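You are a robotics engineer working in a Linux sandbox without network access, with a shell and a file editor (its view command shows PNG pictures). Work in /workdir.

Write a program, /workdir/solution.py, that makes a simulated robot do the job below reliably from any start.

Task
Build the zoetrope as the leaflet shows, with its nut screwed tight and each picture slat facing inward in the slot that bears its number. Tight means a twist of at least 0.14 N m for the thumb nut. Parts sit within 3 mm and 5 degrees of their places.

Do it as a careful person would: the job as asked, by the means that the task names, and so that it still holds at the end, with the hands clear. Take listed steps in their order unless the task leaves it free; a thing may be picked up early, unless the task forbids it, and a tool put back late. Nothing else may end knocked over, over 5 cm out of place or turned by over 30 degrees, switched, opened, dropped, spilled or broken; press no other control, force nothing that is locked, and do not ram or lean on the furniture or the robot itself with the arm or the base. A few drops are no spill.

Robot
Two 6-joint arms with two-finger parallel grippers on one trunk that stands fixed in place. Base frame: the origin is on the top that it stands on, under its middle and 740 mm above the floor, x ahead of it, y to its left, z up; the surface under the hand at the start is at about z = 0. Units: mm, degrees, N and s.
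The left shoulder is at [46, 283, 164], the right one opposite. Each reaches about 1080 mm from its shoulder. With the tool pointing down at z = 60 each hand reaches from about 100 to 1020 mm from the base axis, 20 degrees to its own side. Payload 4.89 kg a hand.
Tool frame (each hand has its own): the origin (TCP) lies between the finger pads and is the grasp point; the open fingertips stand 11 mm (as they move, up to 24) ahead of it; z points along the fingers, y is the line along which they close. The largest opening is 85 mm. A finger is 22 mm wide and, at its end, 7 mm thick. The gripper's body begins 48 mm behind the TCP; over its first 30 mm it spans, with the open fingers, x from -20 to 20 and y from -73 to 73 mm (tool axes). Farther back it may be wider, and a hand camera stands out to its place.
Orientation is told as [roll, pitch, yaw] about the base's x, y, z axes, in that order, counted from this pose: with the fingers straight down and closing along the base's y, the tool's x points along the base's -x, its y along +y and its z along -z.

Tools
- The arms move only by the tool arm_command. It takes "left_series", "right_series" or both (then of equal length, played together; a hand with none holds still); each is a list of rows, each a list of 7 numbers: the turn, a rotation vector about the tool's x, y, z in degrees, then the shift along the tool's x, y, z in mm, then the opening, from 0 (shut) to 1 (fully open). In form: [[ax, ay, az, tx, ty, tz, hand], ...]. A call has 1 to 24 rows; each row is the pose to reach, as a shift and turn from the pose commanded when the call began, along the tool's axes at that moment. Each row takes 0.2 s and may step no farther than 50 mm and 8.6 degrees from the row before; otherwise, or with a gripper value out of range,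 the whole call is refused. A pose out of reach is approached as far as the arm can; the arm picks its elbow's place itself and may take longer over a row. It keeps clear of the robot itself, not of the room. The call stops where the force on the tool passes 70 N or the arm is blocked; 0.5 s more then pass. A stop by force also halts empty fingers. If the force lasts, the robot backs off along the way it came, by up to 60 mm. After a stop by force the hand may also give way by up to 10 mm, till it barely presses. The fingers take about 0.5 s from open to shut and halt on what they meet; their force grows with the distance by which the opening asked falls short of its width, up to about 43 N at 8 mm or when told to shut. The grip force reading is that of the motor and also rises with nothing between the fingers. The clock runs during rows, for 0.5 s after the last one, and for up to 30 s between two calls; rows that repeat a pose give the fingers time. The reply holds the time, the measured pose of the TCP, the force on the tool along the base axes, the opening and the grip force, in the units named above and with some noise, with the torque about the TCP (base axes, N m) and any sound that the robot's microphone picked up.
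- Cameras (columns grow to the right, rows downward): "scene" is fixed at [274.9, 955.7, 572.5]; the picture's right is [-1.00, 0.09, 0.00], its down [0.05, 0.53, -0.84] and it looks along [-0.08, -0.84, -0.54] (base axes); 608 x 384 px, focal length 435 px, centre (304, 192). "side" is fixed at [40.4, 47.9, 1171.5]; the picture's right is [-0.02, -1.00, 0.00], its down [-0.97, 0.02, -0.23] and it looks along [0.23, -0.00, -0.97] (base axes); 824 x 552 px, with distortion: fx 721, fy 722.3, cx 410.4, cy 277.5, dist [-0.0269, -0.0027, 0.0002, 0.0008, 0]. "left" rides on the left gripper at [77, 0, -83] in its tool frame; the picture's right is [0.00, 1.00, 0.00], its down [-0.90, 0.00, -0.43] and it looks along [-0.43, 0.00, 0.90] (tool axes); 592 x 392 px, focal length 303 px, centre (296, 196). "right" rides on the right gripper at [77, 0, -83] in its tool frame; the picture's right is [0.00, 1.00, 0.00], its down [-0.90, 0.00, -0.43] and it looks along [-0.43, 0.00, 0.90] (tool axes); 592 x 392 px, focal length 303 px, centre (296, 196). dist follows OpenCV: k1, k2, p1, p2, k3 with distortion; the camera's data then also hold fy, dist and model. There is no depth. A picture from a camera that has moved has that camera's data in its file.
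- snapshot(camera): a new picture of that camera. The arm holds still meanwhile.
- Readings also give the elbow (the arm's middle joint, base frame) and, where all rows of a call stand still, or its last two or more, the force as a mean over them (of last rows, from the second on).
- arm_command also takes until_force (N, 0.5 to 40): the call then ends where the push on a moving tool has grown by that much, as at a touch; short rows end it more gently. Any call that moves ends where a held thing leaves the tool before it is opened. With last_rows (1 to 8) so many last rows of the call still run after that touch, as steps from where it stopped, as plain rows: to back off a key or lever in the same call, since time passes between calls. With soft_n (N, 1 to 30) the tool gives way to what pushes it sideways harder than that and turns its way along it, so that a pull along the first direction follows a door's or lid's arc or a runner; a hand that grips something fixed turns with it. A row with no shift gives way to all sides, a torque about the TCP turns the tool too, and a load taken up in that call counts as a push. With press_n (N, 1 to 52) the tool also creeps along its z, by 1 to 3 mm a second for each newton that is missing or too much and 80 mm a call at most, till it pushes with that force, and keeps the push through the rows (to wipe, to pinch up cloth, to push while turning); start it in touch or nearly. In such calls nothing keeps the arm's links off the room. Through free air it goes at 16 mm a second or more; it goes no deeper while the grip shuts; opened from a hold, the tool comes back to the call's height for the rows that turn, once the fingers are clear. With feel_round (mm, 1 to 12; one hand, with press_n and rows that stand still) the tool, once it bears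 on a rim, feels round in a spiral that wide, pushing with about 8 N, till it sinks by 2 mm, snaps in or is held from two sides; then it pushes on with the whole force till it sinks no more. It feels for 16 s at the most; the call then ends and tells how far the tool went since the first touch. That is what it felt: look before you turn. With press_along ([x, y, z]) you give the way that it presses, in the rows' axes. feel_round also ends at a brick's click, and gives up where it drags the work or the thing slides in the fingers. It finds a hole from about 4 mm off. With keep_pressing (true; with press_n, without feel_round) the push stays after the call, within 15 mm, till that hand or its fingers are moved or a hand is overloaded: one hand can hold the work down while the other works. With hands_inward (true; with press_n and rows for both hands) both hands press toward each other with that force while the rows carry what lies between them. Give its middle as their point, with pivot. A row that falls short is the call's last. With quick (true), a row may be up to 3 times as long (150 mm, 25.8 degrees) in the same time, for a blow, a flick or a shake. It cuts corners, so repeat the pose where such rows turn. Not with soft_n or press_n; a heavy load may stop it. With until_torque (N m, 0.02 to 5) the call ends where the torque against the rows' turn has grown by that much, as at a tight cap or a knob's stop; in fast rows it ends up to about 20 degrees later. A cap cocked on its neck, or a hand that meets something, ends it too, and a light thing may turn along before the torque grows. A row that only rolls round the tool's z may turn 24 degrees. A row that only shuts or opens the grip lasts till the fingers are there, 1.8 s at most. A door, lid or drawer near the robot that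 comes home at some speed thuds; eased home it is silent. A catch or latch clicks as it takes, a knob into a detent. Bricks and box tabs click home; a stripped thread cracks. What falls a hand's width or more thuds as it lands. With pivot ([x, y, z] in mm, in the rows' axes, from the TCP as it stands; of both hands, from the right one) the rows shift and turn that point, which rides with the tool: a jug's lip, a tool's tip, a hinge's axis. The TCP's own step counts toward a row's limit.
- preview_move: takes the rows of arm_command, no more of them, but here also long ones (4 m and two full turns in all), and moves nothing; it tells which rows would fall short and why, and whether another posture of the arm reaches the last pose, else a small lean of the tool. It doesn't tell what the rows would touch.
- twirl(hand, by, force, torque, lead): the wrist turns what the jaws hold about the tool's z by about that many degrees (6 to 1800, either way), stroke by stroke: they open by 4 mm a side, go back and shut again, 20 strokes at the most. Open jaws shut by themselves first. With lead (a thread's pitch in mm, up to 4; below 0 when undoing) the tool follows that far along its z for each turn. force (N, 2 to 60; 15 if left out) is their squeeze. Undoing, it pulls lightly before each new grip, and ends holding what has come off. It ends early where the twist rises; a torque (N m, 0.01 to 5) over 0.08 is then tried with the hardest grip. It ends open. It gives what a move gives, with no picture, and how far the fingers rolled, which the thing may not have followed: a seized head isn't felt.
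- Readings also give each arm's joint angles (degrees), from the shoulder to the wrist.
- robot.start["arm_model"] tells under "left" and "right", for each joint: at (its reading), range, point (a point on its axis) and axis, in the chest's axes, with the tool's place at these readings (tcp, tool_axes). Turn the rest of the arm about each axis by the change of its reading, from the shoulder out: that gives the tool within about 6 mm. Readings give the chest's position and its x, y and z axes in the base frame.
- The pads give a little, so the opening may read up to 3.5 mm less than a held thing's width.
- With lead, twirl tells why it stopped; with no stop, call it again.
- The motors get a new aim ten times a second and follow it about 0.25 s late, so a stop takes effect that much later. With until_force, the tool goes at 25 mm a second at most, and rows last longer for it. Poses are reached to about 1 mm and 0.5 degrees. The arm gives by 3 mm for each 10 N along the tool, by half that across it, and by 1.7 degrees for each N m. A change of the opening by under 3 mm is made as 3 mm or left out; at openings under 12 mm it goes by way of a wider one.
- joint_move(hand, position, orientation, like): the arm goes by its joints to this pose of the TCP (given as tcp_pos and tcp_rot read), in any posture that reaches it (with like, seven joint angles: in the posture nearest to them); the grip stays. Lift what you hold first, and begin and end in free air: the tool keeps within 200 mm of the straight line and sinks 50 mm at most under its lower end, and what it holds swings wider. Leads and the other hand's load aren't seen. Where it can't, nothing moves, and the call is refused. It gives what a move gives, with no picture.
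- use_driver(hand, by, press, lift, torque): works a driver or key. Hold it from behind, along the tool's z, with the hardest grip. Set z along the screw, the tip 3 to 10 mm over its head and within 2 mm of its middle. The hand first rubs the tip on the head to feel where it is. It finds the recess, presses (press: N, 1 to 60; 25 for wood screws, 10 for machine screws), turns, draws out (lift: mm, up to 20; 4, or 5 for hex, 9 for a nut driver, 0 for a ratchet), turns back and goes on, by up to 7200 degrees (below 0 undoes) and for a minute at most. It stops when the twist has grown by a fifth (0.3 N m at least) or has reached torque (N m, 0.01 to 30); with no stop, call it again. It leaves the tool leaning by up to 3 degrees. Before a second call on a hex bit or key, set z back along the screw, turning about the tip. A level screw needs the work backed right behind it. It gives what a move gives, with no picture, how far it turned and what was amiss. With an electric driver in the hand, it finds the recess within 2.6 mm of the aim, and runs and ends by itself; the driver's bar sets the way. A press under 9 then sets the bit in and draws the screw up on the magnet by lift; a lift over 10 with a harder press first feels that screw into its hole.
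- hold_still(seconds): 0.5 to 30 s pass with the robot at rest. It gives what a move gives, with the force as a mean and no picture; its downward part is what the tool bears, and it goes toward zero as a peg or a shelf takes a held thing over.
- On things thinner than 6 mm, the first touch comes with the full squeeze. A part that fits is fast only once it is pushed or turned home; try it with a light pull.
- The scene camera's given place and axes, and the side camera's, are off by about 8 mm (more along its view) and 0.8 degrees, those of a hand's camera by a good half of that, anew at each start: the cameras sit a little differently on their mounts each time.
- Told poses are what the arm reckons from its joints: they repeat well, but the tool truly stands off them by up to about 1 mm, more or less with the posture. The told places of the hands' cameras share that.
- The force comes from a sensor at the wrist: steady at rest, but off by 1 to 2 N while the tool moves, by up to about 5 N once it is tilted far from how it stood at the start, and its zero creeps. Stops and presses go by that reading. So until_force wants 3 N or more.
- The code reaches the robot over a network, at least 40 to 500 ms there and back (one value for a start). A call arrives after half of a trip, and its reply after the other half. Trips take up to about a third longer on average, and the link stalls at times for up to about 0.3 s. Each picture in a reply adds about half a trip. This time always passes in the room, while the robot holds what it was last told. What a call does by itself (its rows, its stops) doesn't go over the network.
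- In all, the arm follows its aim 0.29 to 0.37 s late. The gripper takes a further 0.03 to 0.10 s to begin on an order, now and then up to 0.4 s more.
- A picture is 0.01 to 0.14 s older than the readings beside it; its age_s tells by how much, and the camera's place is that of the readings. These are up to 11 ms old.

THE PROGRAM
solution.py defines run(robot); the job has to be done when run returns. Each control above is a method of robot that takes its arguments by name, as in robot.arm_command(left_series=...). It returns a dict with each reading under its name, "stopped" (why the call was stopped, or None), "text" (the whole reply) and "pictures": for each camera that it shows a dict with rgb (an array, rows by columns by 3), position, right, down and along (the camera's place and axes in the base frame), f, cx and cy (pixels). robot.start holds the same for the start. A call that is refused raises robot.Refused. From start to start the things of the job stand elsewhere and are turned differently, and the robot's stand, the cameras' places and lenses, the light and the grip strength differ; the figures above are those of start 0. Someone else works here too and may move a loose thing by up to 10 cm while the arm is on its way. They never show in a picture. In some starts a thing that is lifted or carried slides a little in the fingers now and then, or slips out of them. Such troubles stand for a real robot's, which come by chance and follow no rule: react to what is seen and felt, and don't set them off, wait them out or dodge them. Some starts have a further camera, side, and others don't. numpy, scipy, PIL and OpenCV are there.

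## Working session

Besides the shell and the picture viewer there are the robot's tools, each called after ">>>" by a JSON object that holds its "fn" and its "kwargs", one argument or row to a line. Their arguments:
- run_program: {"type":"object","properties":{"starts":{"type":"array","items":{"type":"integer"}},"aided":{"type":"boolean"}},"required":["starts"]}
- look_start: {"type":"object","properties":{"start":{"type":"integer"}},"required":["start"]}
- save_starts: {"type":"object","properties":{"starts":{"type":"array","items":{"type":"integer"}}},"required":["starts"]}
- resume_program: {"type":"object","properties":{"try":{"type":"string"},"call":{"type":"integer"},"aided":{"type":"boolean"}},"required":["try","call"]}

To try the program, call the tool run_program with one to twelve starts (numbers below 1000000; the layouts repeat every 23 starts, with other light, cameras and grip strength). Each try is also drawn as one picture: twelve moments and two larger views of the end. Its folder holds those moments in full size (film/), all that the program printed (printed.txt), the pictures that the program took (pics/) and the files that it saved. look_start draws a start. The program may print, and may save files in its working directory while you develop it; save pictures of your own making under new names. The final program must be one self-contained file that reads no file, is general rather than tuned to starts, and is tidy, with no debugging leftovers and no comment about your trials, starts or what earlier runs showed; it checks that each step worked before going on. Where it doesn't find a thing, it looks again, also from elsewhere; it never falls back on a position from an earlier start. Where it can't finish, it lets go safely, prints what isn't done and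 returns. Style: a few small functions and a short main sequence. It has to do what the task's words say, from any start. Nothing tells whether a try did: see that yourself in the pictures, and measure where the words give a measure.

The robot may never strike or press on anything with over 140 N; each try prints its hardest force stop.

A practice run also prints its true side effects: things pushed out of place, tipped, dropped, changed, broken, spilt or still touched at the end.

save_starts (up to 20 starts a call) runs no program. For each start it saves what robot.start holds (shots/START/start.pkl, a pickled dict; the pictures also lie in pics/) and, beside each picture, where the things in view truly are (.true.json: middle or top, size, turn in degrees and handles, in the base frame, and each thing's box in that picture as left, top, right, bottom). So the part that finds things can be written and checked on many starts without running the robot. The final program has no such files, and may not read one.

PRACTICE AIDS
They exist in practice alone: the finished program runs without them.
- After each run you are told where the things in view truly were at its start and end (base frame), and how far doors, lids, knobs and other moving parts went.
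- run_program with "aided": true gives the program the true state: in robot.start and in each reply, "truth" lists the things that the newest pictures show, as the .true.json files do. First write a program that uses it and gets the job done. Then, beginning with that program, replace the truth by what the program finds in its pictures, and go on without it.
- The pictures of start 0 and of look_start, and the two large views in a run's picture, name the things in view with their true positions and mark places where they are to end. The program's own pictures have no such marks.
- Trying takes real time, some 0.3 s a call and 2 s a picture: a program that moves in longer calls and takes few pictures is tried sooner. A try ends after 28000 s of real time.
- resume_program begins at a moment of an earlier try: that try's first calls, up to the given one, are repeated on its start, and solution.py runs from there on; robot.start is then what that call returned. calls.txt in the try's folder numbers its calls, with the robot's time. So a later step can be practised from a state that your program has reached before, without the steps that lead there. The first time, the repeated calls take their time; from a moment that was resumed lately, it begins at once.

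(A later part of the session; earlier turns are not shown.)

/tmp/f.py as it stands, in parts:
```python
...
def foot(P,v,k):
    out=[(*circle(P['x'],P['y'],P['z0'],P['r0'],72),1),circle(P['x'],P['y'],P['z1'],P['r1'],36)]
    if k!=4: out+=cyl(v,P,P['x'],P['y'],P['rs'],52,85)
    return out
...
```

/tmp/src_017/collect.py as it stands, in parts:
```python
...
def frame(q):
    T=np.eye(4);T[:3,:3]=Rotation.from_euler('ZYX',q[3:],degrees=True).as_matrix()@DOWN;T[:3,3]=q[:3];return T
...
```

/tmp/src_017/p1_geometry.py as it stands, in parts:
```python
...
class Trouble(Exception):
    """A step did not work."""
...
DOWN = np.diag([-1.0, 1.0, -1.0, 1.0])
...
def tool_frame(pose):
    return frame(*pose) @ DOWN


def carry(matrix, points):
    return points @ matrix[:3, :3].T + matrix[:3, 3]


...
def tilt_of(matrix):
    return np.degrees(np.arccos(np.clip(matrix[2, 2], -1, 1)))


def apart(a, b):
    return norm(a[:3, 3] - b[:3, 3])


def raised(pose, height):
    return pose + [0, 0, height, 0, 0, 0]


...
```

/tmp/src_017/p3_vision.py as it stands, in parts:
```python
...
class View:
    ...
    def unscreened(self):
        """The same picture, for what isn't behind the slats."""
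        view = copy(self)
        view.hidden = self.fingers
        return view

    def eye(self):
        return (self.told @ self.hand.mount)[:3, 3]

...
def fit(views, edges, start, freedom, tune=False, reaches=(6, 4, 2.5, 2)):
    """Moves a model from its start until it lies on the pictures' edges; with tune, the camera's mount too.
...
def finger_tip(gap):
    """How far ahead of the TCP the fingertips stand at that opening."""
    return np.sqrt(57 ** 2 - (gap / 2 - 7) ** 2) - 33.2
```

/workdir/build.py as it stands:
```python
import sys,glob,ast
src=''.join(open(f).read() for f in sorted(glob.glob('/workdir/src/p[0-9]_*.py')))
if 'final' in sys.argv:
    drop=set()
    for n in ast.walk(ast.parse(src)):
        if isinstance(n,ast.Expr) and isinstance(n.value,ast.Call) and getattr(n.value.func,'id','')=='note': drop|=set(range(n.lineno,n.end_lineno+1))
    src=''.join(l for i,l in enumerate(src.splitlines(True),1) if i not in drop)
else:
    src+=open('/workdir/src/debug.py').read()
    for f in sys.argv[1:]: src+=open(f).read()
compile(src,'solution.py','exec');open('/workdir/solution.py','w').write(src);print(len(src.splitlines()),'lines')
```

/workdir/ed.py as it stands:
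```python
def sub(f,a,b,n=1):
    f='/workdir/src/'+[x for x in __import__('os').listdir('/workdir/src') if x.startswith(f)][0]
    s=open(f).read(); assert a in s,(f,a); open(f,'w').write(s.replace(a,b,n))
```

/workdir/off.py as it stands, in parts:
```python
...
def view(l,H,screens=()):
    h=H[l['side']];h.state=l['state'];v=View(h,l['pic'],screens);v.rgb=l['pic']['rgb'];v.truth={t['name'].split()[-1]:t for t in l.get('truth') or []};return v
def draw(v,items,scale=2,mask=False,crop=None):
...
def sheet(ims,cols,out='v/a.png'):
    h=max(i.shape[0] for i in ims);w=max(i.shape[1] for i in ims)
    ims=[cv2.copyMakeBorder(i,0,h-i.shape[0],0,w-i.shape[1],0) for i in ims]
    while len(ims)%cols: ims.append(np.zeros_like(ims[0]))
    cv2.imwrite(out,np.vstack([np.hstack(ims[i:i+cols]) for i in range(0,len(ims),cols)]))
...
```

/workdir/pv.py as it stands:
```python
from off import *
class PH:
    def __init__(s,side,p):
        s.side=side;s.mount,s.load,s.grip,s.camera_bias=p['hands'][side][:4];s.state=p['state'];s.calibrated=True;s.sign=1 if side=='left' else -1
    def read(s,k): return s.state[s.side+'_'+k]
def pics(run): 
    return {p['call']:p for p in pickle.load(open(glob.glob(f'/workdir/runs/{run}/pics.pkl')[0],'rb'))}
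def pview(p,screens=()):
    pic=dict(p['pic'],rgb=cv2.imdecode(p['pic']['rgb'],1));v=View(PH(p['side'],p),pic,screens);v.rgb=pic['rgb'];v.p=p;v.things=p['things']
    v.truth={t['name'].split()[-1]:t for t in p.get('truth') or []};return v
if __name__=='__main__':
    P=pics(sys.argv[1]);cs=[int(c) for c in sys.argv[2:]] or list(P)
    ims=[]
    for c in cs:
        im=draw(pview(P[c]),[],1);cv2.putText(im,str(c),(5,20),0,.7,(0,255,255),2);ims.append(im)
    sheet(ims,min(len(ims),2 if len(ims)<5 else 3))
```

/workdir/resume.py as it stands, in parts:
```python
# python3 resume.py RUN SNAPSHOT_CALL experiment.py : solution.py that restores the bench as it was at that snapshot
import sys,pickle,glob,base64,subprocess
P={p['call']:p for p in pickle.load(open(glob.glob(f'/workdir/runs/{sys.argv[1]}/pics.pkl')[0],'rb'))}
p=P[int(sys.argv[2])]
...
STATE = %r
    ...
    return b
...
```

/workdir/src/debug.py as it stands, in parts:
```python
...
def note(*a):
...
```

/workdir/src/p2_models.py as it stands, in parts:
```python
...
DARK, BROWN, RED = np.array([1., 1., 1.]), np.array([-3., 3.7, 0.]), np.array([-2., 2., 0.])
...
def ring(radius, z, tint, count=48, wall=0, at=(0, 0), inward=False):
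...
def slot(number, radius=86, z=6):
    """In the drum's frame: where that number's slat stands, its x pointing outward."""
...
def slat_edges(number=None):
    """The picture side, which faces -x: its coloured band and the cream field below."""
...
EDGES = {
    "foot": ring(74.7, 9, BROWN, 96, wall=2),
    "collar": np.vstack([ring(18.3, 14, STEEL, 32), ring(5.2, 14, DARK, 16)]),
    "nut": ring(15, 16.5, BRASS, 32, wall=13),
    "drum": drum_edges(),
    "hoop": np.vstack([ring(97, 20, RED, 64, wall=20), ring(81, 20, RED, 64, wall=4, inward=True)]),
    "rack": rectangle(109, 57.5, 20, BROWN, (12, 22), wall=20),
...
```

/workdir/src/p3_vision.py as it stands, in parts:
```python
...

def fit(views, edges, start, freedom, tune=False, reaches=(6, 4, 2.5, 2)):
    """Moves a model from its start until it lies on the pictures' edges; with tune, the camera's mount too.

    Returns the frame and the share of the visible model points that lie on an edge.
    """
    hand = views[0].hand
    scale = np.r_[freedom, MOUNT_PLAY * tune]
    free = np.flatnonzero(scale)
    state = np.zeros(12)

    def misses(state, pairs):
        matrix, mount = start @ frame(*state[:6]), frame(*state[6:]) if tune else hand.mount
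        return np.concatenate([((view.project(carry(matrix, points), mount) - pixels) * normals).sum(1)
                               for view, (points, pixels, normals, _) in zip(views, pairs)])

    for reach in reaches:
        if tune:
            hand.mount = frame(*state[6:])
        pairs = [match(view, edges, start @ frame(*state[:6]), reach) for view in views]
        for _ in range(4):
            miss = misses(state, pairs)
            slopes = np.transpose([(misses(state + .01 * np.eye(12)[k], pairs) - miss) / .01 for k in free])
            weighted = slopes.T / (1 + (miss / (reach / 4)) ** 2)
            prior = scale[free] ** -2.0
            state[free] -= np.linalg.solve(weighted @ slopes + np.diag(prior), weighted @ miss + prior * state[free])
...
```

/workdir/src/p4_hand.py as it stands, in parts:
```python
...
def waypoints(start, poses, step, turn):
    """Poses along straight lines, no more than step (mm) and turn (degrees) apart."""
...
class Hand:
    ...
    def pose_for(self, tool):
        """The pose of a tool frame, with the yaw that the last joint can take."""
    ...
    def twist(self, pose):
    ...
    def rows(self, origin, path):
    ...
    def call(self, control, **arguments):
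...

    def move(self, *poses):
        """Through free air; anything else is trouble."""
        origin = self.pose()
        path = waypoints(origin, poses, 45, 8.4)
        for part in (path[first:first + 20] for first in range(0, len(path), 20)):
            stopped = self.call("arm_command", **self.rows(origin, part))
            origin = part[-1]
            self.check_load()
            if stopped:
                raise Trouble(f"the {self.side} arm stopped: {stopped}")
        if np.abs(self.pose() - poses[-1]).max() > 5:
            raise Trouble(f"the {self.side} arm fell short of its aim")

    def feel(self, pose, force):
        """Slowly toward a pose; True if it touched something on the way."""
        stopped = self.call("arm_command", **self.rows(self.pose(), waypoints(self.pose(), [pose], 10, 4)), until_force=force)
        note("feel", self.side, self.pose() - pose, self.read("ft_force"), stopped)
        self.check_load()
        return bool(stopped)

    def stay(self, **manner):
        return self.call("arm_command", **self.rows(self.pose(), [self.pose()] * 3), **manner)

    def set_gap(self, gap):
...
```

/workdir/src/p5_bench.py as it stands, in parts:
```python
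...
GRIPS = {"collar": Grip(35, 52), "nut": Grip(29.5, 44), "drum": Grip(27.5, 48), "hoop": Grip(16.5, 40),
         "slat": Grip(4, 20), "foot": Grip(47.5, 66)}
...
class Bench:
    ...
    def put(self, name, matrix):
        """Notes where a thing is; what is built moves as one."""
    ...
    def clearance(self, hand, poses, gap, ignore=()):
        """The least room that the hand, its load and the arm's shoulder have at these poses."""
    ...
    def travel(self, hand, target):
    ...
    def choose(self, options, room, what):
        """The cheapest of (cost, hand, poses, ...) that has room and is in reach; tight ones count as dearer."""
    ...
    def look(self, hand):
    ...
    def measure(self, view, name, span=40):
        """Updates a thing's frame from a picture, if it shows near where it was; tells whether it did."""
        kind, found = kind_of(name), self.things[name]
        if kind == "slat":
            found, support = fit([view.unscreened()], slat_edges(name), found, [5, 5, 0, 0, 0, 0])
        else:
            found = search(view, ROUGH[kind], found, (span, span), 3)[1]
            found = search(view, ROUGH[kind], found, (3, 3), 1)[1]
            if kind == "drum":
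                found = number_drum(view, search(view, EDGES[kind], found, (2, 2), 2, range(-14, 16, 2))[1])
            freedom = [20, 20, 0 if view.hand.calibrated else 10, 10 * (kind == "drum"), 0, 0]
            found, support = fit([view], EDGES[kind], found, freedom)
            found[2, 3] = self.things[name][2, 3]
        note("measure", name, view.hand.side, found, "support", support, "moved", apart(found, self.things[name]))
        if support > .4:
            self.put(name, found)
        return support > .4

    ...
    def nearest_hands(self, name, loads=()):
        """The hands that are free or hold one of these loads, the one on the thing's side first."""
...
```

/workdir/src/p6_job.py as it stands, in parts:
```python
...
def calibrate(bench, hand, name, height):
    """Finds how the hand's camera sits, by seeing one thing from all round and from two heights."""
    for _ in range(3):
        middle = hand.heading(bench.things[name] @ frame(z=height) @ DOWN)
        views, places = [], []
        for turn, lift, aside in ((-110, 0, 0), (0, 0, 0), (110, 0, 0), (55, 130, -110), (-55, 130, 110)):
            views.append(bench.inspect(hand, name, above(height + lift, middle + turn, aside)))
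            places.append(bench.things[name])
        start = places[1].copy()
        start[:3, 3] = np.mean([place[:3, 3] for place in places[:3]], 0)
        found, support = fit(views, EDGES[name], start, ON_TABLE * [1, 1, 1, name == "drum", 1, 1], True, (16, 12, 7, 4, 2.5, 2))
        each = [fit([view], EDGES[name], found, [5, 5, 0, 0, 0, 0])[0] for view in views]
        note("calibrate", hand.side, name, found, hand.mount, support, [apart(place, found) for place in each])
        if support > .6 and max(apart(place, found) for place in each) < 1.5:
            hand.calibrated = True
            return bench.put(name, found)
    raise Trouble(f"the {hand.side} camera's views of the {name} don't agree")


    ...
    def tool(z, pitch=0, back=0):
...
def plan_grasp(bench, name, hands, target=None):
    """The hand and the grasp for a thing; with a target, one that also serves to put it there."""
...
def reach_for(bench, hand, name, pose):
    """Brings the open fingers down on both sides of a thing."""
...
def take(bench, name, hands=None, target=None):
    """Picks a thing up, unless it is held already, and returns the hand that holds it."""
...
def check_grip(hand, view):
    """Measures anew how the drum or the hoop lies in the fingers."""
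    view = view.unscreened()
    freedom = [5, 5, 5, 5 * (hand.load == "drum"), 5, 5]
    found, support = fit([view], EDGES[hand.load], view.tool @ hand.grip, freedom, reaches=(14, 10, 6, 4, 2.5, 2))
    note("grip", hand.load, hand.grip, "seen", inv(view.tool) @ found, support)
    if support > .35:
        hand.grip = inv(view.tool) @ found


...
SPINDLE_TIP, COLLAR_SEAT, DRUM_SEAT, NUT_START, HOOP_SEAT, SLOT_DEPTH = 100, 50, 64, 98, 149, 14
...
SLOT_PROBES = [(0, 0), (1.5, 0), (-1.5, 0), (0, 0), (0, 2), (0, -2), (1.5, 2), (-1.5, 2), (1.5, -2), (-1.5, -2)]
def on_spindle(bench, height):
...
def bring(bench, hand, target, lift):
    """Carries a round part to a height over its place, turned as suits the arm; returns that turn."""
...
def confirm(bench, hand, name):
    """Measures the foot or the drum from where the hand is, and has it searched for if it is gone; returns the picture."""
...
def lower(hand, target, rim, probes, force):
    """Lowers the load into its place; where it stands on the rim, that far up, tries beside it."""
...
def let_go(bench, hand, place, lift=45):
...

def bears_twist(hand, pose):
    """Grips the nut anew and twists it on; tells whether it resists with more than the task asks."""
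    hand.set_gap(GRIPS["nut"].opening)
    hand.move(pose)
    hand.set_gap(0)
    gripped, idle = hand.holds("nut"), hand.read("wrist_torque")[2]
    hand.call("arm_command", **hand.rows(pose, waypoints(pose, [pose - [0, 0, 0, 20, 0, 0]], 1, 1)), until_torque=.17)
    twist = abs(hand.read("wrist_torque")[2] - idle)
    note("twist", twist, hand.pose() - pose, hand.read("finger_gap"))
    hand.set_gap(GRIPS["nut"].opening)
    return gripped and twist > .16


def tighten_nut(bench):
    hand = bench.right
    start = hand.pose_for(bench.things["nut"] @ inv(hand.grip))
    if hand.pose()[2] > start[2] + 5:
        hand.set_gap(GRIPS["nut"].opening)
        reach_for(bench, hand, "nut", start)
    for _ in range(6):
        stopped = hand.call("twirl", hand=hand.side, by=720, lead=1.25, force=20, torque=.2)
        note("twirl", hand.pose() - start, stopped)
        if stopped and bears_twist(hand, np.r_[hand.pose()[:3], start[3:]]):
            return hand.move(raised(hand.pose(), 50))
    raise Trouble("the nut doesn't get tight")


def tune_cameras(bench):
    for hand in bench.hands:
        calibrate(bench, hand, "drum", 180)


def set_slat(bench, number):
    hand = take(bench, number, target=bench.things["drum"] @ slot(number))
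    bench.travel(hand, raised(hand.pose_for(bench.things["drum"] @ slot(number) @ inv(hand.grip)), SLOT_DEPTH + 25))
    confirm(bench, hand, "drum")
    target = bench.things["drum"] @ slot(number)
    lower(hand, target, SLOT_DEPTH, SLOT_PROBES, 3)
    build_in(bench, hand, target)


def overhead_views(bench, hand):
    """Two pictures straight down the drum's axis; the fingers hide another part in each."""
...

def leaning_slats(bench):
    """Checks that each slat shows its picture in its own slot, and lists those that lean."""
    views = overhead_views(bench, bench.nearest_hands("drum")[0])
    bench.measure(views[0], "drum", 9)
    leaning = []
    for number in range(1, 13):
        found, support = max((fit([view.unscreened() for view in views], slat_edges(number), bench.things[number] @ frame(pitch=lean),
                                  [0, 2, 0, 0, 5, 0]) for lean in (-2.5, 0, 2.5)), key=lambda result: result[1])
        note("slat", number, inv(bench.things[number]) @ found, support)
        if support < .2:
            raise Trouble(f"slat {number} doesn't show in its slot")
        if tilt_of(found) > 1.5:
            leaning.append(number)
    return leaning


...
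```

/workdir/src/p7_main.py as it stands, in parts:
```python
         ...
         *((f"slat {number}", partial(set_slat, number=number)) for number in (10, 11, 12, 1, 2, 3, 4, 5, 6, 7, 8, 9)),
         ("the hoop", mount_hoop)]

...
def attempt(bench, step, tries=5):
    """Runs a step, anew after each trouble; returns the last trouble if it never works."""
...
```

```bash
cd /workdir; export OMP_NUM_THREADS=1; python3 - <<'E'
from ed import sub
sub('p3','''def fit(views, edges, start, freedom, tune=False, reaches=(6, 4, 2.5, 2)):''','''def fit(views, edges, start, freedom, reach=6, tune=False):''')
sub('p3','''    """Moves a model from its start until it lies on the pictures' edges; with tune, the camera's mount too.
''','''    """Moves a model from its start until it lies on edges within reach (pixels); with tune, the camera's mount too.
''')
sub('p3','    for reach in reaches:\n','    for reach in [r for r in (20, 14, 10, 6, 4, 2.5, 2) if r <= reach]:\n')
sub('p5','''            found, support = fit([view], EDGES[kind], found, freedom)''','''            found, support = fit([view], EDGES[kind], found, freedom, 6 if view.hand.calibrated else 20)''')
sub('p6','True, (16, 12, 7, 4, 2.5, 2))','20, tune=True)')
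sub('p6','reaches=(14, 10, 6, 4, 2.5, 2)','14',2)
sub('p4','''    def stay(self''','''    def creep(self, *poses):
        """Through the poses at about 3 mm a second."""
        self.call("arm_command", **self.rows(self.pose(), waypoints(self.pose(), poses, .6, 4)))

    def stay(self''')
s=open('/workdir/src/p6_job.py').read()
a=s.index('def bears_twist');b=s.index('def tighten_nut')
s=s[:a]+s[b:]
a=s.index('    for _ in range(6):\n        stopped = hand.call("twirl"');b=s.index('def tune_cameras')
s=s[:a]+'''    for _ in range(7):
        stopped = hand.call("twirl", hand=hand.side, by=720, lead=1.25, force=20, torque=.2)
        note("twirl", hand.pose() - start, stopped)
        if "torque asked for" in str(stopped) and abs(hand.readings["fingers rolled"]) < 20:
            hand.set_gap(GRIPS["nut"].opening)
            return hand.move(raised(hand.pose(), 50))
    raise Trouble("the nut doesn't get tight")


'''+s[b:]
s=s.replace('''def set_slat(bench, number):''','''def settle(hand, pose):
    """A slat rocks and topples in the play of its slot: lean it on one finger, then ease it onto its foot."""
    aside = hand.pose_for(tool_frame(pose) @ frame(0, 3.5))
    hand.set_gap(8)
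    hand.move(pose)
    hand.creep(aside, *[aside] * 6, pose, pose, pose)
    hand.set_gap(GRIPS["slat"].opening)


def set_slat(bench, number):''')
open('/workdir/src/p6_job.py','w').write(s)
E
cat > /tmp/exp.py <<'E'
def tilts(bench):
    o=bench.robot.hold_still(seconds=.5);D=bench.things['drum'];row=[]
    for n in (10,11,12,1,2,3,4,5,6,7,8,9):
        m=carry(D@slot(n),np.array([0,0,47.5]));ts=[t for t in o['truth'] if 'slat' in t['name'] and norm(t['centre']-m)<9]
        row.append(('%+d'%(ts[0]['tilt']*np.sign(carry(inv(D@slot(n)),np.array(ts[0]['centre'],float))[0]))).replace('+0',' 0') if ts else ' .')
    return ' '.join(row)
def experiment(bench, robot):
    for number in (10, 11, 12, 1, 2, 3, 4, 5, 6, 7, 8, 9):
        hand = take(bench, number, target=bench.things["drum"] @ slot(number))
        bench.travel(hand, raised(hand.pose_for(bench.things["drum"] @ slot(number) @ inv(hand.grip)), SLOT_DEPTH + 25))
        confirm(bench, hand, "drum")
        target = bench.things["drum"] @ slot(number)
        lower(hand, target, SLOT_DEPTH, SLOT_PROBES, 3)
        pose=raised(hand.pose_for(target@inv(hand.grip)),22)
        hand.load=None; bench.put(number,target); bench.built.append(number)
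        settle(hand,pose)
        hand.move(raised(hand.pose(),30))
        bench.look(hand)
        print(number, tilts(bench))
    leaning_slats(bench)
    print(tilts(bench))
E
python3 - <<'E'
import sys; sys.path.insert(0,'/workdir')
from pv import *
print([(c,p['side'],p['hands'][p['side']][1]) for c,p in pics('019_start29').items() if 170<c<205])
E
```

```text
[(172, 'right', None), (175, 'right', None), (178, 'right', None), (181, 'right', None), (184, 'right', None), (189, 'left', None), (194, 'left', 10), (196, 'left', 10), (198, 'left', 10)]
```

```bash
cd /workdir; export OMP_NUM_THREADS=1; python3 resume.py 019_start29 189 /tmp/exp.py
```

```text
1227 lines
```

>>> {"fn": "resume_program", "kwargs": {
  "try": "019_start29",
  "call": 189,
  "aided": true
}}

```text
start 29: the program ran to its end; ended at 914 s after 294 calls; force stops 0; side effects: none; picture: runs/020_start29/film.png
truly, at the start (base frame, mm): zoetrope foot middle [296.0, 66.0, 50.0], turned -72.0 degrees; steel collar middle [128.0, 89.0, 7.0], turned -79.0 degrees; slotted drum middle [276.0, 429.0, 13.0], turned -94.0 degrees; picture slat middle [265.0, -96.0, 53.0], turned -90.0 degrees; picture slat middle [170.0, 216.0, 53.0], turned -90.0 degrees; picture slat middle [360.0, 216.0, 53.0], turned -90.0 degrees; picture slat middle [170.0, -96.0, 53.0], turned -90.0 degrees; picture slat middle [265.0, 216.0, 53.0], turned -90.0 degrees; picture slat middle [360.0, -96.0, 53.0], turned -90.0 degrees; picture slat middle [170.0, 280.0, 53.0], turned -90.0 degrees; picture slat middle [265.0, -160.0, 53.0], turned -90.0 degrees; picture slat middle [360.0, -160.0, 53.0], turned -90.0 degrees; picture slat middle [265.0, 280.0, 53.0], turned -90.0 degrees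; picture slat middle [170.0, -160.0, 53.0], turned -90.0 degrees; picture slat middle [360.0, 280.0, 53.0], turned -90.0 degrees; red hoop middle [317.0, -342.0, 10.0], turned -125.0 degrees
truly, at the end (base frame, mm): zoetrope foot middle [296.0, 65.0, 50.0], turned -72.0 degrees; steel collar middle [296.0, 65.0, 57.0], turned -78.0 degrees; slotted drum middle [296.0, 66.0, 77.0], turned -90.0 degrees; picture slat middle [379.0, 66.0, 117.0], turned -90.0 degrees; picture slat middle [374.0, 22.0, 117.0], turned -120.0 degrees; picture slat middle [341.0, -12.0, 117.0], turned -150.0 degrees; picture slat middle [296.0, -17.0, 117.0], turned -180.0 degrees; picture slat middle [252.0, -12.0, 117.0], turned 150.0 degrees; picture slat middle [225.0, 23.0, 117.0], turned 120.0 degrees; picture slat middle [211.0, 65.0, 118.0], turned 90.0 degrees; picture slat middle [224.0, 107.0, 117.0], turned 60.0 degrees; picture slat middle [253.0, 139.0, 118.0], turned 30.0 degrees; picture slat middle [295.0, 148.0, 117.0], turned 0.0 degrees; picture slat middle [340.0, 143.0, 117.0], turned -30.0 degrees; picture slat middle [370.0, 109.0, 118.0], turned -60.0 degrees; red hoop middle [317.0, -342.0, 10.0], turned -125.0 degrees
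10  0  .  .  .  .  .  .  .  .  .  .  .
11  0 +5  .  .  .  .  .  .  .  .  .  .
12  0 +5 +1  .  .  .  .  .  .  .  .  .
1  0 +5 +1 -5  .  .  .  .  .  .  .  .
2  0 +5  0 -5 +5  .  .  .  .  .  .  .
3  0 +5  0 -5 +5 +2  .  .  .  .  .  .
4 -5 +5  0 -5 +5 +5 -5  .  .  .  .  .
5 -5 +5  0 -5 +5 +5 -5 +5  .  .  .  .
6 -5 +5  0 -5 +5 +5 -5 +5 -2  .  .  .
7 -5 +5  0 -5 +5 +5 -5 +5 -5 -1  .  .
8 -5 +5  0 -5 +5 +5 -5 +5 -5 -1 -5  .
9 -5 +5  0 -5 +5 +5 -5 +5 -5 -1 -5 -1
-5 +5  0 -5 +5 +5 -5 +5 -5 -1 -5 -1
```

```bash
cd /workdir; export OMP_NUM_THREADS=1; cat > /tmp/exp.py <<'E'
def tl(bench,n,k=1):
    out=[]
    for _ in range(k):
        o=bench.robot.hold_still(seconds=.5);D=bench.things['drum']
        m=carry(D@slot(n),np.array([0,0,47.5]));ts=[t for t in o['truth'] if 'slat' in t['name'] and norm(t['centre']-m)<9]
        out.append(str(ts[0]['tilt']) if ts else '.')
    return ''.join(out)
def experiment(bench, robot):
    for number in (10, 11, 12, 1, 2):
        hand = take(bench, number, target=bench.things["drum"] @ slot(number))
        bench.travel(hand, raised(hand.pose_for(bench.things["drum"] @ slot(number) @ inv(hand.grip)), SLOT_DEPTH + 25))
        confirm(bench, hand, "drum")
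        target = bench.things["drum"] @ slot(number)
        lower(hand, target, SLOT_DEPTH, SLOT_PROBES, 3)
        pose=raised(hand.pose_for(target@inv(hand.grip)),22)
        hand.load=None; bench.put(number,target); bench.built.append(number)
        aside = hand.pose_for(tool_frame(pose) @ frame(0, 3.5))
        def st(tag,k=6):
            t=tl(bench,number,k); print(' ',tag,t,'gap',hand.read('finger_gap'),'y %.1f'%(inv(tool_frame(pose))@hand.tool())[1,3],end=';')
        print(number,end='');st('held',2)
        hand.set_gap(8); st('g8')
        hand.move(pose); st('up')
        hand.creep(aside,aside); st('aside')
        hand.creep(pose,pose); st('back')
        hand.set_gap(20); st('open',12)
        hand.move(raised(hand.pose(),30)); print('  out',tl(bench,number,25))
E
python3 resume.py 019_start29 189 /tmp/exp.py
```

```text
1232 lines
```

>>> {"fn": "resume_program", "kwargs": {
  "try": "019_start29",
  "call": 189,
  "aided": true
}}

```text
start 29: the program ran to its end; ended at 993 s after 426 calls; force stops 0; side effects: none; picture: runs/021_start29/film.png
truly, at the start (base frame, mm): zoetrope foot middle [296.0, 66.0, 50.0], turned -72.0 degrees; steel collar middle [128.0, 89.0, 7.0], turned -79.0 degrees; slotted drum middle [276.0, 429.0, 13.0], turned -94.0 degrees; picture slat middle [265.0, -96.0, 53.0], turned -90.0 degrees; picture slat middle [170.0, 216.0, 53.0], turned -90.0 degrees; picture slat middle [360.0, 216.0, 53.0], turned -90.0 degrees; picture slat middle [170.0, -96.0, 53.0], turned -90.0 degrees; picture slat middle [265.0, 216.0, 53.0], turned -90.0 degrees; picture slat middle [360.0, -96.0, 53.0], turned -90.0 degrees; picture slat middle [170.0, 280.0, 53.0], turned -90.0 degrees; picture slat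 middle [265.0, -160.0, 53.0], turned -90.0 degrees; picture slat middle [360.0, -160.0, 53.0], turned -90.0 degrees; picture slat middle [265.0, 280.0, 53.0], turned -90.0 degrees; picture slat middle [170.0, -160.0, 53.0], turned -90.0 degrees; picture slat middle [360.0, 280.0, 53.0], turned -90.0 degrees; red hoop middle [317.0, -342.0, 10.0], turned -125.0 degrees
truly, at the end (base frame, mm): zoetrope foot middle [296.0, 65.0, 50.0], turned -72.0 degrees; slotted drum middle [295.0, 65.0, 77.0], turned -91.0 degrees; picture slat middle [381.0, 63.0, 118.0], turned -91.0 degrees; picture slat middle [372.0, 19.0, 117.0], turned -121.0 degrees; picture slat middle [360.0, 216.0, 53.0], turned -90.0 degrees; picture slat middle [170.0, -96.0, 53.0], turned -90.0 degrees; picture slat middle [265.0, 216.0, 53.0], turned -90.0 degrees; picture slat middle [360.0, -96.0, 53.0], turned -90.0 degrees; picture slat middle [170.0, 280.0, 53.0], turned -90.0 degrees; picture slat middle [265.0, -160.0, 53.0], turned -90.0 degrees; picture slat middle [360.0, -160.0, 53.0], turned -90.0 degrees; picture slat middle [297.0, 154.0, 117.0], turned -1.0 degrees; picture slat middle [341.0, 140.0, 118.0], turned -31.0 degrees; picture slat middle [373.0, 108.0, 117.0], turned -61.0 degrees; red hoop middle [317.0, -342.0, 10.0], turned -125.0 degrees; thumb nut middle [296.0, 65.0, 100.0], turned -139.0 degrees
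10  held 00 gap 4.0 y -0.3;  g8 111111 gap 8.0 y -0.3;  up 111111 gap 8.0 y 0.6;  aside 111111 gap 8.0 y 3.1;  back 111111 gap 8.0 y 0.2;  open 555555555555 gap 20.0 y 0.2;  out 5555555555555555555555555
11  held 11 gap 4.0 y 0.1;  g8 000000 gap 8.0 y 0.1;  up 000000 gap 8.0 y 0.1;  aside 111111 gap 8.0 y 2.8;  back 000000 gap 8.0 y 0.3;  open 000000000000 gap 20.0 y 0.3;  out 0000000000000000000000000
12  held 00 gap 4.0 y 0.1;  g8 222222 gap 8.0 y -0.0;  up 110100 gap 8.0 y 0.1;  aside 222222 gap 8.0 y 3.4;  back 110111 gap 8.0 y 0.2;  open 555555555555 gap 20.0 y 0.2;  out 5555555555555555555555555
1  held 00 gap 4.0 y 0.4;  g8 111111 gap 8.0 y 0.4;  up 222222 gap 8.0 y -0.2;  aside 111111 gap 8.0 y 3.7;  back 111111 gap 8.0 y -0.5;  open 111111111111 gap 20.0 y -0.5;  out 1111111111111111111111111
2  held 00 gap 4.0 y 0.5;  g8 111111 gap 8.0 y 0.5;  up 011111 gap 8.0 y -0.9;  aside 444444 gap 8.0 y 4.1;  back 111111 gap 8.0 y -0.2;  open 555555555555 gap 20.0 y -0.2;  out 5555555555555555555555555
```

```bash
cd /workdir; export OMP_NUM_THREADS=1; cat > /tmp/a.py <<'E'
import sys; sys.path.insert(0,'/workdir')
from pv import *
def best(vs,T,z,inward,rs,wall=0):
    out=[]
    for r in rs:
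        F,s=fit(vs,ring(r,z,RED,64,inward=inward,wall=wall),T,[1,1,0,0,0,0],2.5);out.append('%.1f:%.2f'%(r,s))
    print(z,inward,' '.join(out))
P=pics('019_start29');vs=[pview(P[c]) for c in(893,896)];T=frame(296.3,64.7,149)
best(vs,T,20,False,np.arange(93,98.1,.5));best(vs,T,20,True,np.arange(79,83,.5));best(vs,T,16,True,np.arange(79,83,.5))
ims=[]
for c in (582,588,593):
    v=pview(P[c]);T=frame(317,-342,0);print(v.eye())
    ims.append(draw(v,[(EDGES['hoop'],T)],2))
v=pview(P[885]);ims.append(draw(v,[(EDGES['hoop'],v.tool@frame(3.23,-89.8,20,-164.6,-8,174.3))],2))
sheet([ims[0],ims[3]],1)
E
python3 /tmp/a.py
```

```text
20 False 93.0:0.00 93.5:0.21 94.0:0.33 94.5:0.43 95.0:0.48 95.5:0.56 96.0:0.79 96.5:0.76 97.0:0.48 97.5:0.28 98.0:0.25
20 True 79.0:0.73 79.5:0.70 80.0:0.26 80.5:0.20 81.0:0.18 81.5:0.16 82.0:0.07 82.5:0.04
16 True 79.0:0.28 79.5:0.34 80.0:0.42 80.5:0.52 81.0:0.73 81.5:0.67 82.0:0.24 82.5:0.19
[ 242.62 -262.35  192.21]
[ 249.24 -251.99  191.73]
[ 224.75 -275.06  190.53]
```

View /workdir/v/a.png

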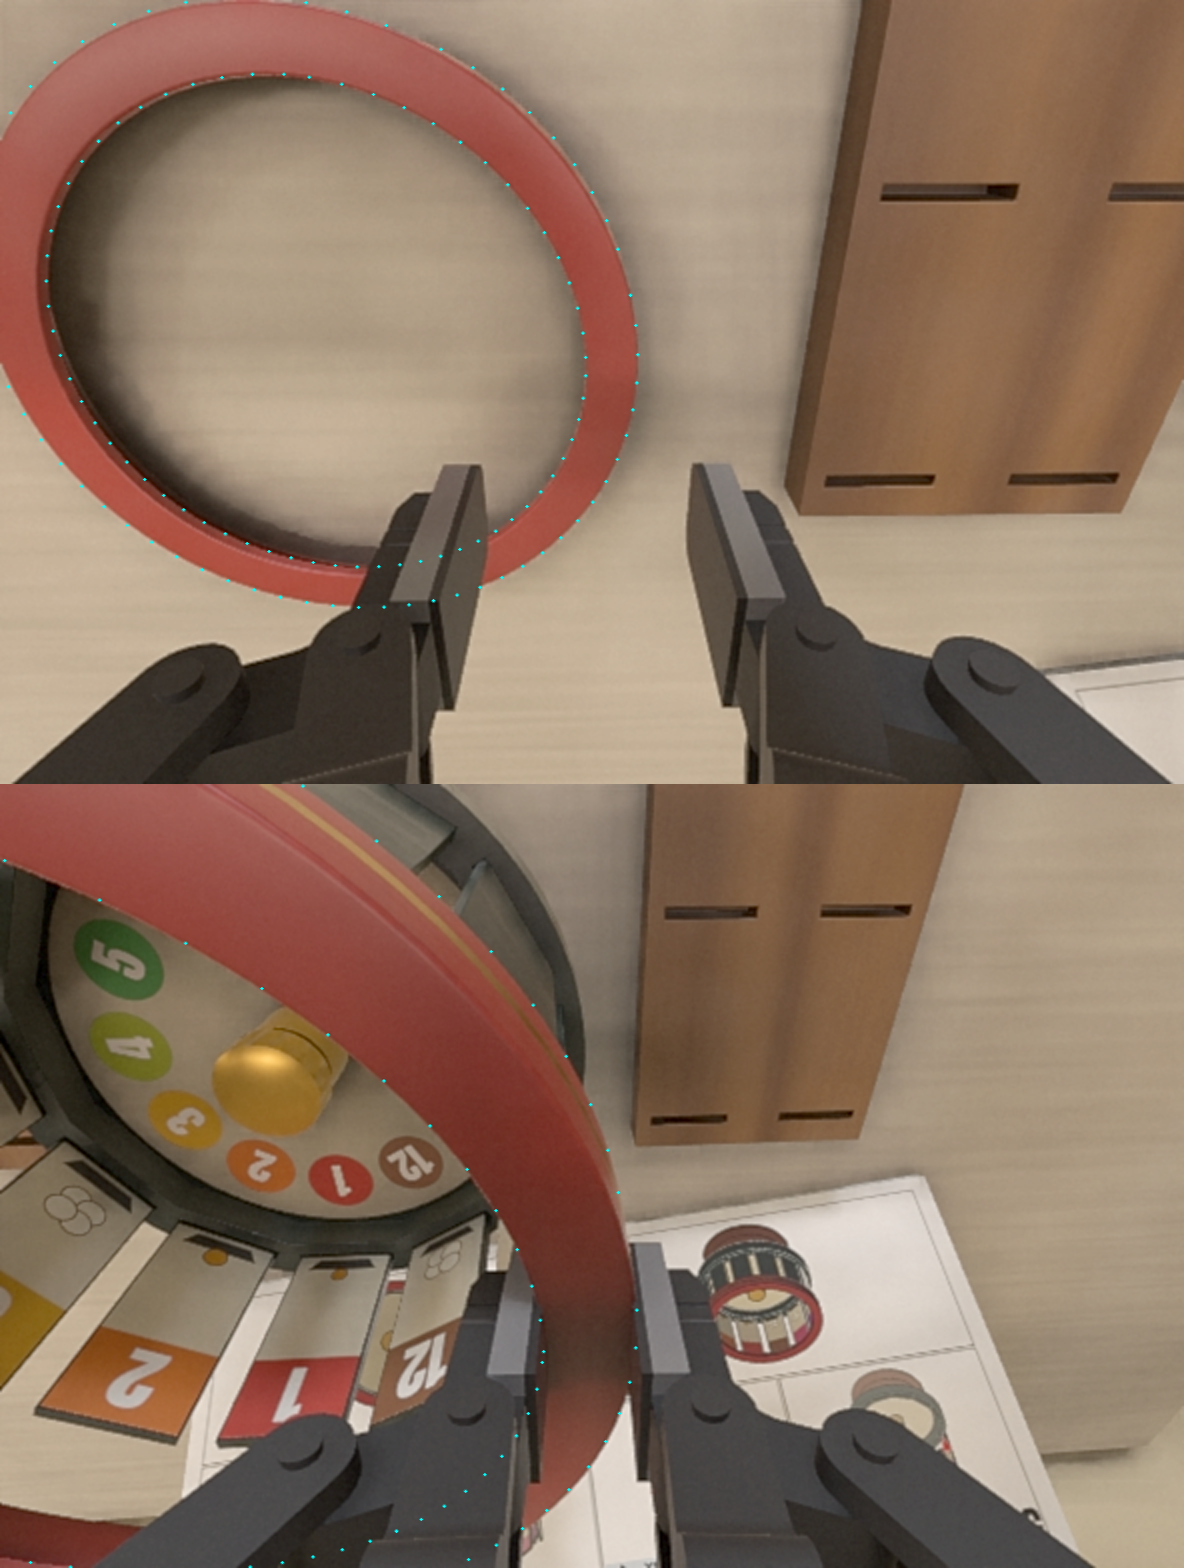

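```bash
cd /workdir; export OMP_NUM_THREADS=1; cat > /tmp/a.py <<'E'
import sys; sys.path.insert(0,'/workdir')
from pv import *
cases=[]
for run in ('019_start29','019_start33','019_start23'):
    for c,p in pics(run).items():
        if len(p['built'])<16: continue
        t=[t for t in p['truth'] if 'hoop' in t['name']]
        if not t: continue
        t=t[0];h=p['hands'][p['side']];T=frame(t['centre'][0],t['centre'][1],t['centre'][2]-10)
        v=pview(p);d=norm(v.eye()-T[:3,3])
        if h[1]=='hoop': cases.append(('hand',v,v.tool@h[2],[5,5,5,0,5,5],t))
        elif d<260 and t['tilt']==0 and T[2,3]<1: cases.append(('table',v,T,[5,5,0,0,0,0],t))
        elif d<220 and t['tilt']==0 and abs(T[2,3]-149)<1 and not any(x[1] for x in p['hands'].values()): cases.append(('over',v,T,[5,5,0,0,0,0],t))
print([c[0][0] for c in cases])
def ev(q,show=False):
    E=np.vstack([ring(q[0],q[1],RED,64,wall=q[2]),ring(q[3],q[4],RED,64,wall=q[5],inward=True)]);R={}
    for k,v,T,fr,t in cases:
        F,s=fit([v],E,T,fr,10);R.setdefault(k,[]).append(np.r_[s,v.tool[:3,:3].T@(carry(F,np.array([0,0,10.]))-t['centre']),tilt_of(F)-t['tilt']])
    if show:
        for k in R: print(k,np.mean(R[k],0),np.std(R[k],0))
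    return np.mean([np.mean(R[k],0)[0] for k in R])
q=np.array([97,20,20,81,20,4.]);print(ev(q,True));q=np.array([96.2,20,20,81,20,4.]);b=ev(q)
for step in (1,.5):
  for it in range(2):
    for i in range(6):
        for sg in (1,-1):
            while True:
                r=q.copy();r[i]+=sg*step*(.4 if i in(0,3) else 1);s=ev(r)
                if s>b+.002: q,b=r,s
                else: break
print(q,b);ev(q,True)
E
time python3 /tmp/a.py
```

```text
['t', 't', 't', 'h', 'h', 'h', 'h', 'h', 'h', 'h', 'h', 'h', 'h', 'o', 'o', 'o', 'h', 'h', 'h', 'h', 'o', 'o', 'o', 't', 'h', 'h', 'h', 'h', 'h', 'h', 'h', 'o', 'o', 'o', 't', 'h', 'h', 'h', 'h', 'o', 'o']
table [0.48 0.08 0.2  0.   0.  ] [0.07 0.41 0.18 0.   0.  ]
hand [ 0.54 -0.08 -0.29  1.61  0.24] [0.08 0.58 0.52 1.77 1.16]
over [ 0.62  0.07 -0.3   0.04  0.  ] [0.07 0.5  0.22 0.24 0.  ]
0.5464126988196519
[96.8 19.5 21.  81.2 21.   4. ] 0.6828938160617847
table [ 0.71  0.08 -0.1   0.    0.  ] [0.04 0.53 0.25 0.   0.  ]
hand [ 0.56 -0.35 -0.1   1.84  0.02] [0.06 0.63 0.48 1.8  1.28]
over [ 0.78 -0.01 -0.27 -0.    0.  ] [0.07 0.48 0.33 0.22 0.  ]
real	0m17.148s
user	0m16.903s
sys	0m0.240s
```

```bash
cd /workdir; export OMP_NUM_THREADS=1; python3 - <<'E'
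from ed import sub
sub('p2','ring(97, 20, RED, 64, wall=20), ring(81, 20, RED, 64, wall=4, inward=True)','ring(96.8, 19.5, RED, 64, wall=21), ring(81.2, 21, RED, 64, wall=4, inward=True)')
sub('p4','''    def creep(self, *poses):
        """Through the poses at about 3 mm a second."""
        self.call("arm_command", **self.rows(self.pose(), waypoints(self.pose(), poses, .6, 4)))

''','')
sub('p4','''    def move(self, *poses):
        """Through free air; anything else is trouble."""''','''    def move(self, *poses, step=45):
        """Through free air, a step (mm) to a row; anything else is trouble."""''')
sub('p4','waypoints(origin, poses, 45, 8.4)','waypoints(origin, poses, step, 8.4)')
sub('p4','''    def feel(self, pose, force):''','''    def feel(self, pose, force, step=10):''')
sub('p4','[pose], 10, 4)','[pose], step, 4)')
s=open('/workdir/src/p6_job.py').read()
a=s.index('def settle');b=s.index('def set_slat');s=s[:a]+s[b:]
a=s.index('def leaning_slats')
s=s[:a]+'''def leaning_slats(bench, views):
    """Checks that each slat shows its picture in its own slot; tells which lean outward (1) or inward (-1)."""
    bench.measure(views[0], "drum", 9)
    views, leaning = [view.unscreened() for view in views], {}
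    for number in range(1, 13):
        slat, edges = bench.things[number], slat_edges(number)
        below_hoop = edges[edges[:, 2] < 82]
        found, support = max((fit(views, below_hoop, slat @ frame(pitch=lean), [0, 2, 0, 0, 5, 0]) for lean in (-4, 0, 4)),
                             key=lambda result: result[1])
        note("slat", number, inv(slat) @ found, support)
        if support < .2:
            raise Trouble(f"slat {number} doesn't show in its slot")
        if tilt_of(found) > 2.3:
            leaning[number] = np.sign((inv(slat) @ found)[0, 2])
    return leaning


def pinch(bench, number, aim):
    """Closes the fingers loosely on a slat's top, that far outward, so that it stands upright again."""
    hand, grasp = plan_grasp(bench, number, bench.nearest_hands("drum"))
    reach_for(bench, hand, number, hand.pose_for(bench.things[number] @ frame(aim, 0, 22) @ grasp))
    hand.set_gap(4.8)
    note("pinch", number, aim, hand.read("finger_gap"), (inv(bench.things[number] @ frame(aim, 0, 22)) @ hand.tool() @ inv(grasp))[0, 3])
    hand.set_gap(GRIPS["slat"].opening)
    hand.move(raised(hand.pose(), 30))


def straighten_slats(bench):
    """A slat can tip over in the play of its slot, and then stands in the hoop's way."""
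    aims = dict.fromkeys(range(1, 13), 0)
    for done in range(10):
        leaning = leaning_slats(bench, overhead_views(bench, bench.nearest_hands("drum")[0]))
        note("leaning", leaning.keys(), list(leaning.values()))
        if not leaning or done > 4 and max(leaning.values()) < 0:
            return
        for number, way in leaning.items():
            aims[number] -= .5 * way
            pinch(bench, number, aims[number])


def mount_hoop(bench):
    if bench.things["hoop"][2, 3] > DRUM_SEAT:
        take(bench, "hoop")
    straighten_slats(bench)
    hand = take(bench, "hoop")
    turn = bring(bench, hand, on_spindle(bench, HOOP_SEAT), 35)
    check_grip(hand, confirm(bench, hand, "drum"))
    grip, seat = hand.grip, on_spindle(bench, HOOP_SEAT) @ turn
    pose = hand.pose_for(seat @ inv(grip))
    hand.move(raised(pose, 22))
    hand.feel(pose, 3, step=1.2)
    check_grip(hand, bench.look(hand))
    note("hoop", hand.tool() @ hand.grip, seat)
    if apart(hand.tool() @ hand.grip, seat) > 4 or tilt_of(inv(grip) @ hand.grip) > 3:
        raise Trouble("the hoop doesn't go over the slats")
    let_go(bench, hand, seat)
    check_hoop(bench, overhead_views(bench, hand))


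def check_hoop(bench, views):
    views, seat = [view.unscreened() for view in views], on_spindle(bench, HOOP_SEAT)
    hoop, support = fit(views, EDGES["hoop"], seat, [5, 5, 0, 0, 0, 0])
    note("hoop seen", hoop, seat, support)
    if support < .5 or apart(hoop, seat) > 2.5:
        bench.put("hoop", fit(views, EDGES["hoop"], seat, [5, 5, 5, 0, 3, 3], 20)[0])
        raise Trouble("the hoop doesn't sit on the slats")


def nudge(bench, number):
    """Pushes a slat that leans inward under the hoop upright, with the shut fingertips."""
    def pose(hand, turn, x):
        tip = bench.things[number] @ frame(x, 0, 80, pitch=-25) @ DOWN
        return hand.pose_for(tip @ frame(11, 0, -finger_tip(0), turn))

    options = [(40 * rank + hand.twist(pose(hand, turn, -15)) / 15, hand, [pose(hand, turn, x) for x in (-15, -9, -1)])
               for rank, hand in enumerate(bench.nearest_hands("drum")) for turn in (0, 180)]
    hand, (inside, near, upright) = bench.choose(
        options, lambda hand, poses: bench.clearance(hand, [poses[0], raised(poses[0], 30)], 0), f"reach slat {number}")
    hand.gap = 0
    bench.travel(hand, raised(inside, 50))
    if hand.feel(inside, 5):
        raise Trouble(f"the fingers met something on their way to slat {number}")
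    hand.move(near)
    hand.move(upright, upright, upright, near, step=.8)
    hand.move(inside, raised(inside, 50))


def true_up(bench):
    """Under the hoop a slat can only lean inward."""
    for _ in range(5):
        views = overhead_views(bench, bench.nearest_hands("drum")[0])
        leaning = leaning_slats(bench, views)
        note("leaning", leaning.keys(), list(leaning.values()))
        check_hoop(bench, views)
        if not leaning:
            return
        for number in leaning:
            nudge(bench, number)
    raise Trouble("a slat keeps leaning")


'''
open('/workdir/src/p6_job.py','w').write(s)
sub('p7','("the hoop", mount_hoop)]','("the hoop", mount_hoop), ("standing the slats upright", true_up)]')
E
cat > tl.py <<'E'
def tilts(bench):
    o=bench.robot.hold_still(seconds=.5);D=bench.things['drum'];row=[]
    for n in range(1,13):
        m=carry(D@slot(n),np.array([0,0,47.5]));ts=[t for t in o['truth'] if 'slat' in t['name'] and norm(t['centre']-m)<9]
        row.append(('%+d'%(ts[0]['tilt']*np.sign(carry(inv(D@slot(n)),np.array(ts[0]['centre'],float))[0]))).replace('+0',' 0') if ts else ' .')
    return ' '.join(row)
_ls=leaning_slats
def leaning_slats(bench,views):
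    r=_ls(bench,views);print(tilts(bench),'|',' '.join(f'{n}{"+" if w>0 else "-"}' for n,w in r.items()));return r
E
cat tl.py > /tmp/exp.py; cat >> /tmp/exp.py <<'E'
def experiment(bench, robot):
    print(attempt(bench,mount_hoop,2)); print('hoop on'); print(attempt(bench,true_up,1))
E
python3 resume.py 019_start29 414 /tmp/exp.py
```

```text
1248 lines
```

>>> {"fn": "resume_program", "kwargs": {
  "try": "019_start29",
  "call": 414,
  "aided": true
}}

```text
start 29: the program ran to its end; ended at 1206 s after 273 calls; force stops 0; side effects: none; picture: runs/022_start29/film.png
truly, at the start (base frame, mm): zoetrope foot middle [296.0, 66.0, 50.0], turned -72.0 degrees; steel collar middle [128.0, 89.0, 7.0], turned -79.0 degrees; slotted drum middle [276.0, 429.0, 13.0], turned -94.0 degrees; picture slat middle [265.0, -96.0, 53.0], turned -90.0 degrees; picture slat middle [170.0, 216.0, 53.0], turned -90.0 degrees; picture slat middle [360.0, 216.0, 53.0], turned -90.0 degrees; picture slat middle [170.0, -96.0, 53.0], turned -90.0 degrees; picture slat middle [265.0, 216.0, 53.0], turned -90.0 degrees; picture slat middle [360.0, -96.0, 53.0], turned -90.0 degrees; picture slat middle [170.0, 280.0, 53.0], turned -90.0 degrees; picture slat middle [265.0, -160.0, 53.0], turned -90.0 degrees; picture slat middle [360.0, -160.0, 53.0], turned -90.0 degrees; picture slat middle [265.0, 280.0, 53.0], turned -90.0 degrees; picture slat middle [170.0, -160.0, 53.0], turned -90.0 degrees; picture slat middle [360.0, 280.0, 53.0], turned -90.0 degrees; red hoop middle [317.0, -342.0, 10.0], turned -125.0 degrees
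truly, at the end (base frame, mm): zoetrope foot middle [296.0, 65.0, 50.0], turned -72.0 degrees; slotted drum middle [296.0, 65.0, 77.0], turned -92.0 degrees; picture slat middle [381.0, 62.0, 118.0], turned -92.0 degrees; picture slat middle [368.0, 19.0, 118.0], turned -122.0 degrees; picture slat middle [336.0, -11.0, 118.0], turned -152.0 degrees; picture slat middle [293.0, -20.0, 118.0], turned 178.0 degrees; picture slat middle [250.0, -8.0, 118.0], turned 148.0 degrees; picture slat middle [220.0, 24.0, 118.0], turned 118.0 degrees; picture slat middle [210.0, 68.0, 118.0], turned 88.0 degrees; picture slat middle [224.0, 110.0, 118.0], turned 58.0 degrees; picture slat middle [256.0, 141.0, 118.0], turned 28.0 degrees; picture slat middle [299.0, 151.0, 118.0], turned -2.0 degrees; picture slat middle [342.0, 138.0, 118.0], turned -32.0 degrees; picture slat middle [372.0, 106.0, 118.0], turned -62.0 degrees; red hoop middle [296.0, 65.0, 159.0], turned -125.0 degrees; thumb nut middle [296.0, 65.0, 100.0], turned -139.0 degrees
-5 +5 +5 +5  0 -5 -5 +2  0  0 +5 +5 | 1- 2+ 3+ 4+ 6- 7- 8+ 11+ 12+
-5 +5  0 +5  0  0 -5 +5 -1  0 +5 +5 | 1- 2+ 4+ 7- 8+ 11+ 12+
-5  0  0 +2  0  0  0 -5 +5  0 +1 -2 | 1- 8- 9+
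+5  0  0 +2  0  0  0 -5 +1  0 -1 -2 | 1+ 4+ 8-
+5  0  0 -1  0  0  0 -5  0  0  0 -2 | 1+ 8- 12-
 0  0  0 -1  0  0  0 -2  0  0  0 -5 | 12-
None
hoop on
 0  0  0 -1  0  0  0 -2  0  0  0 -5 | 12-
 0  0  0 -1  0  0  0 -2  0  0  0 +1 | 
None
```

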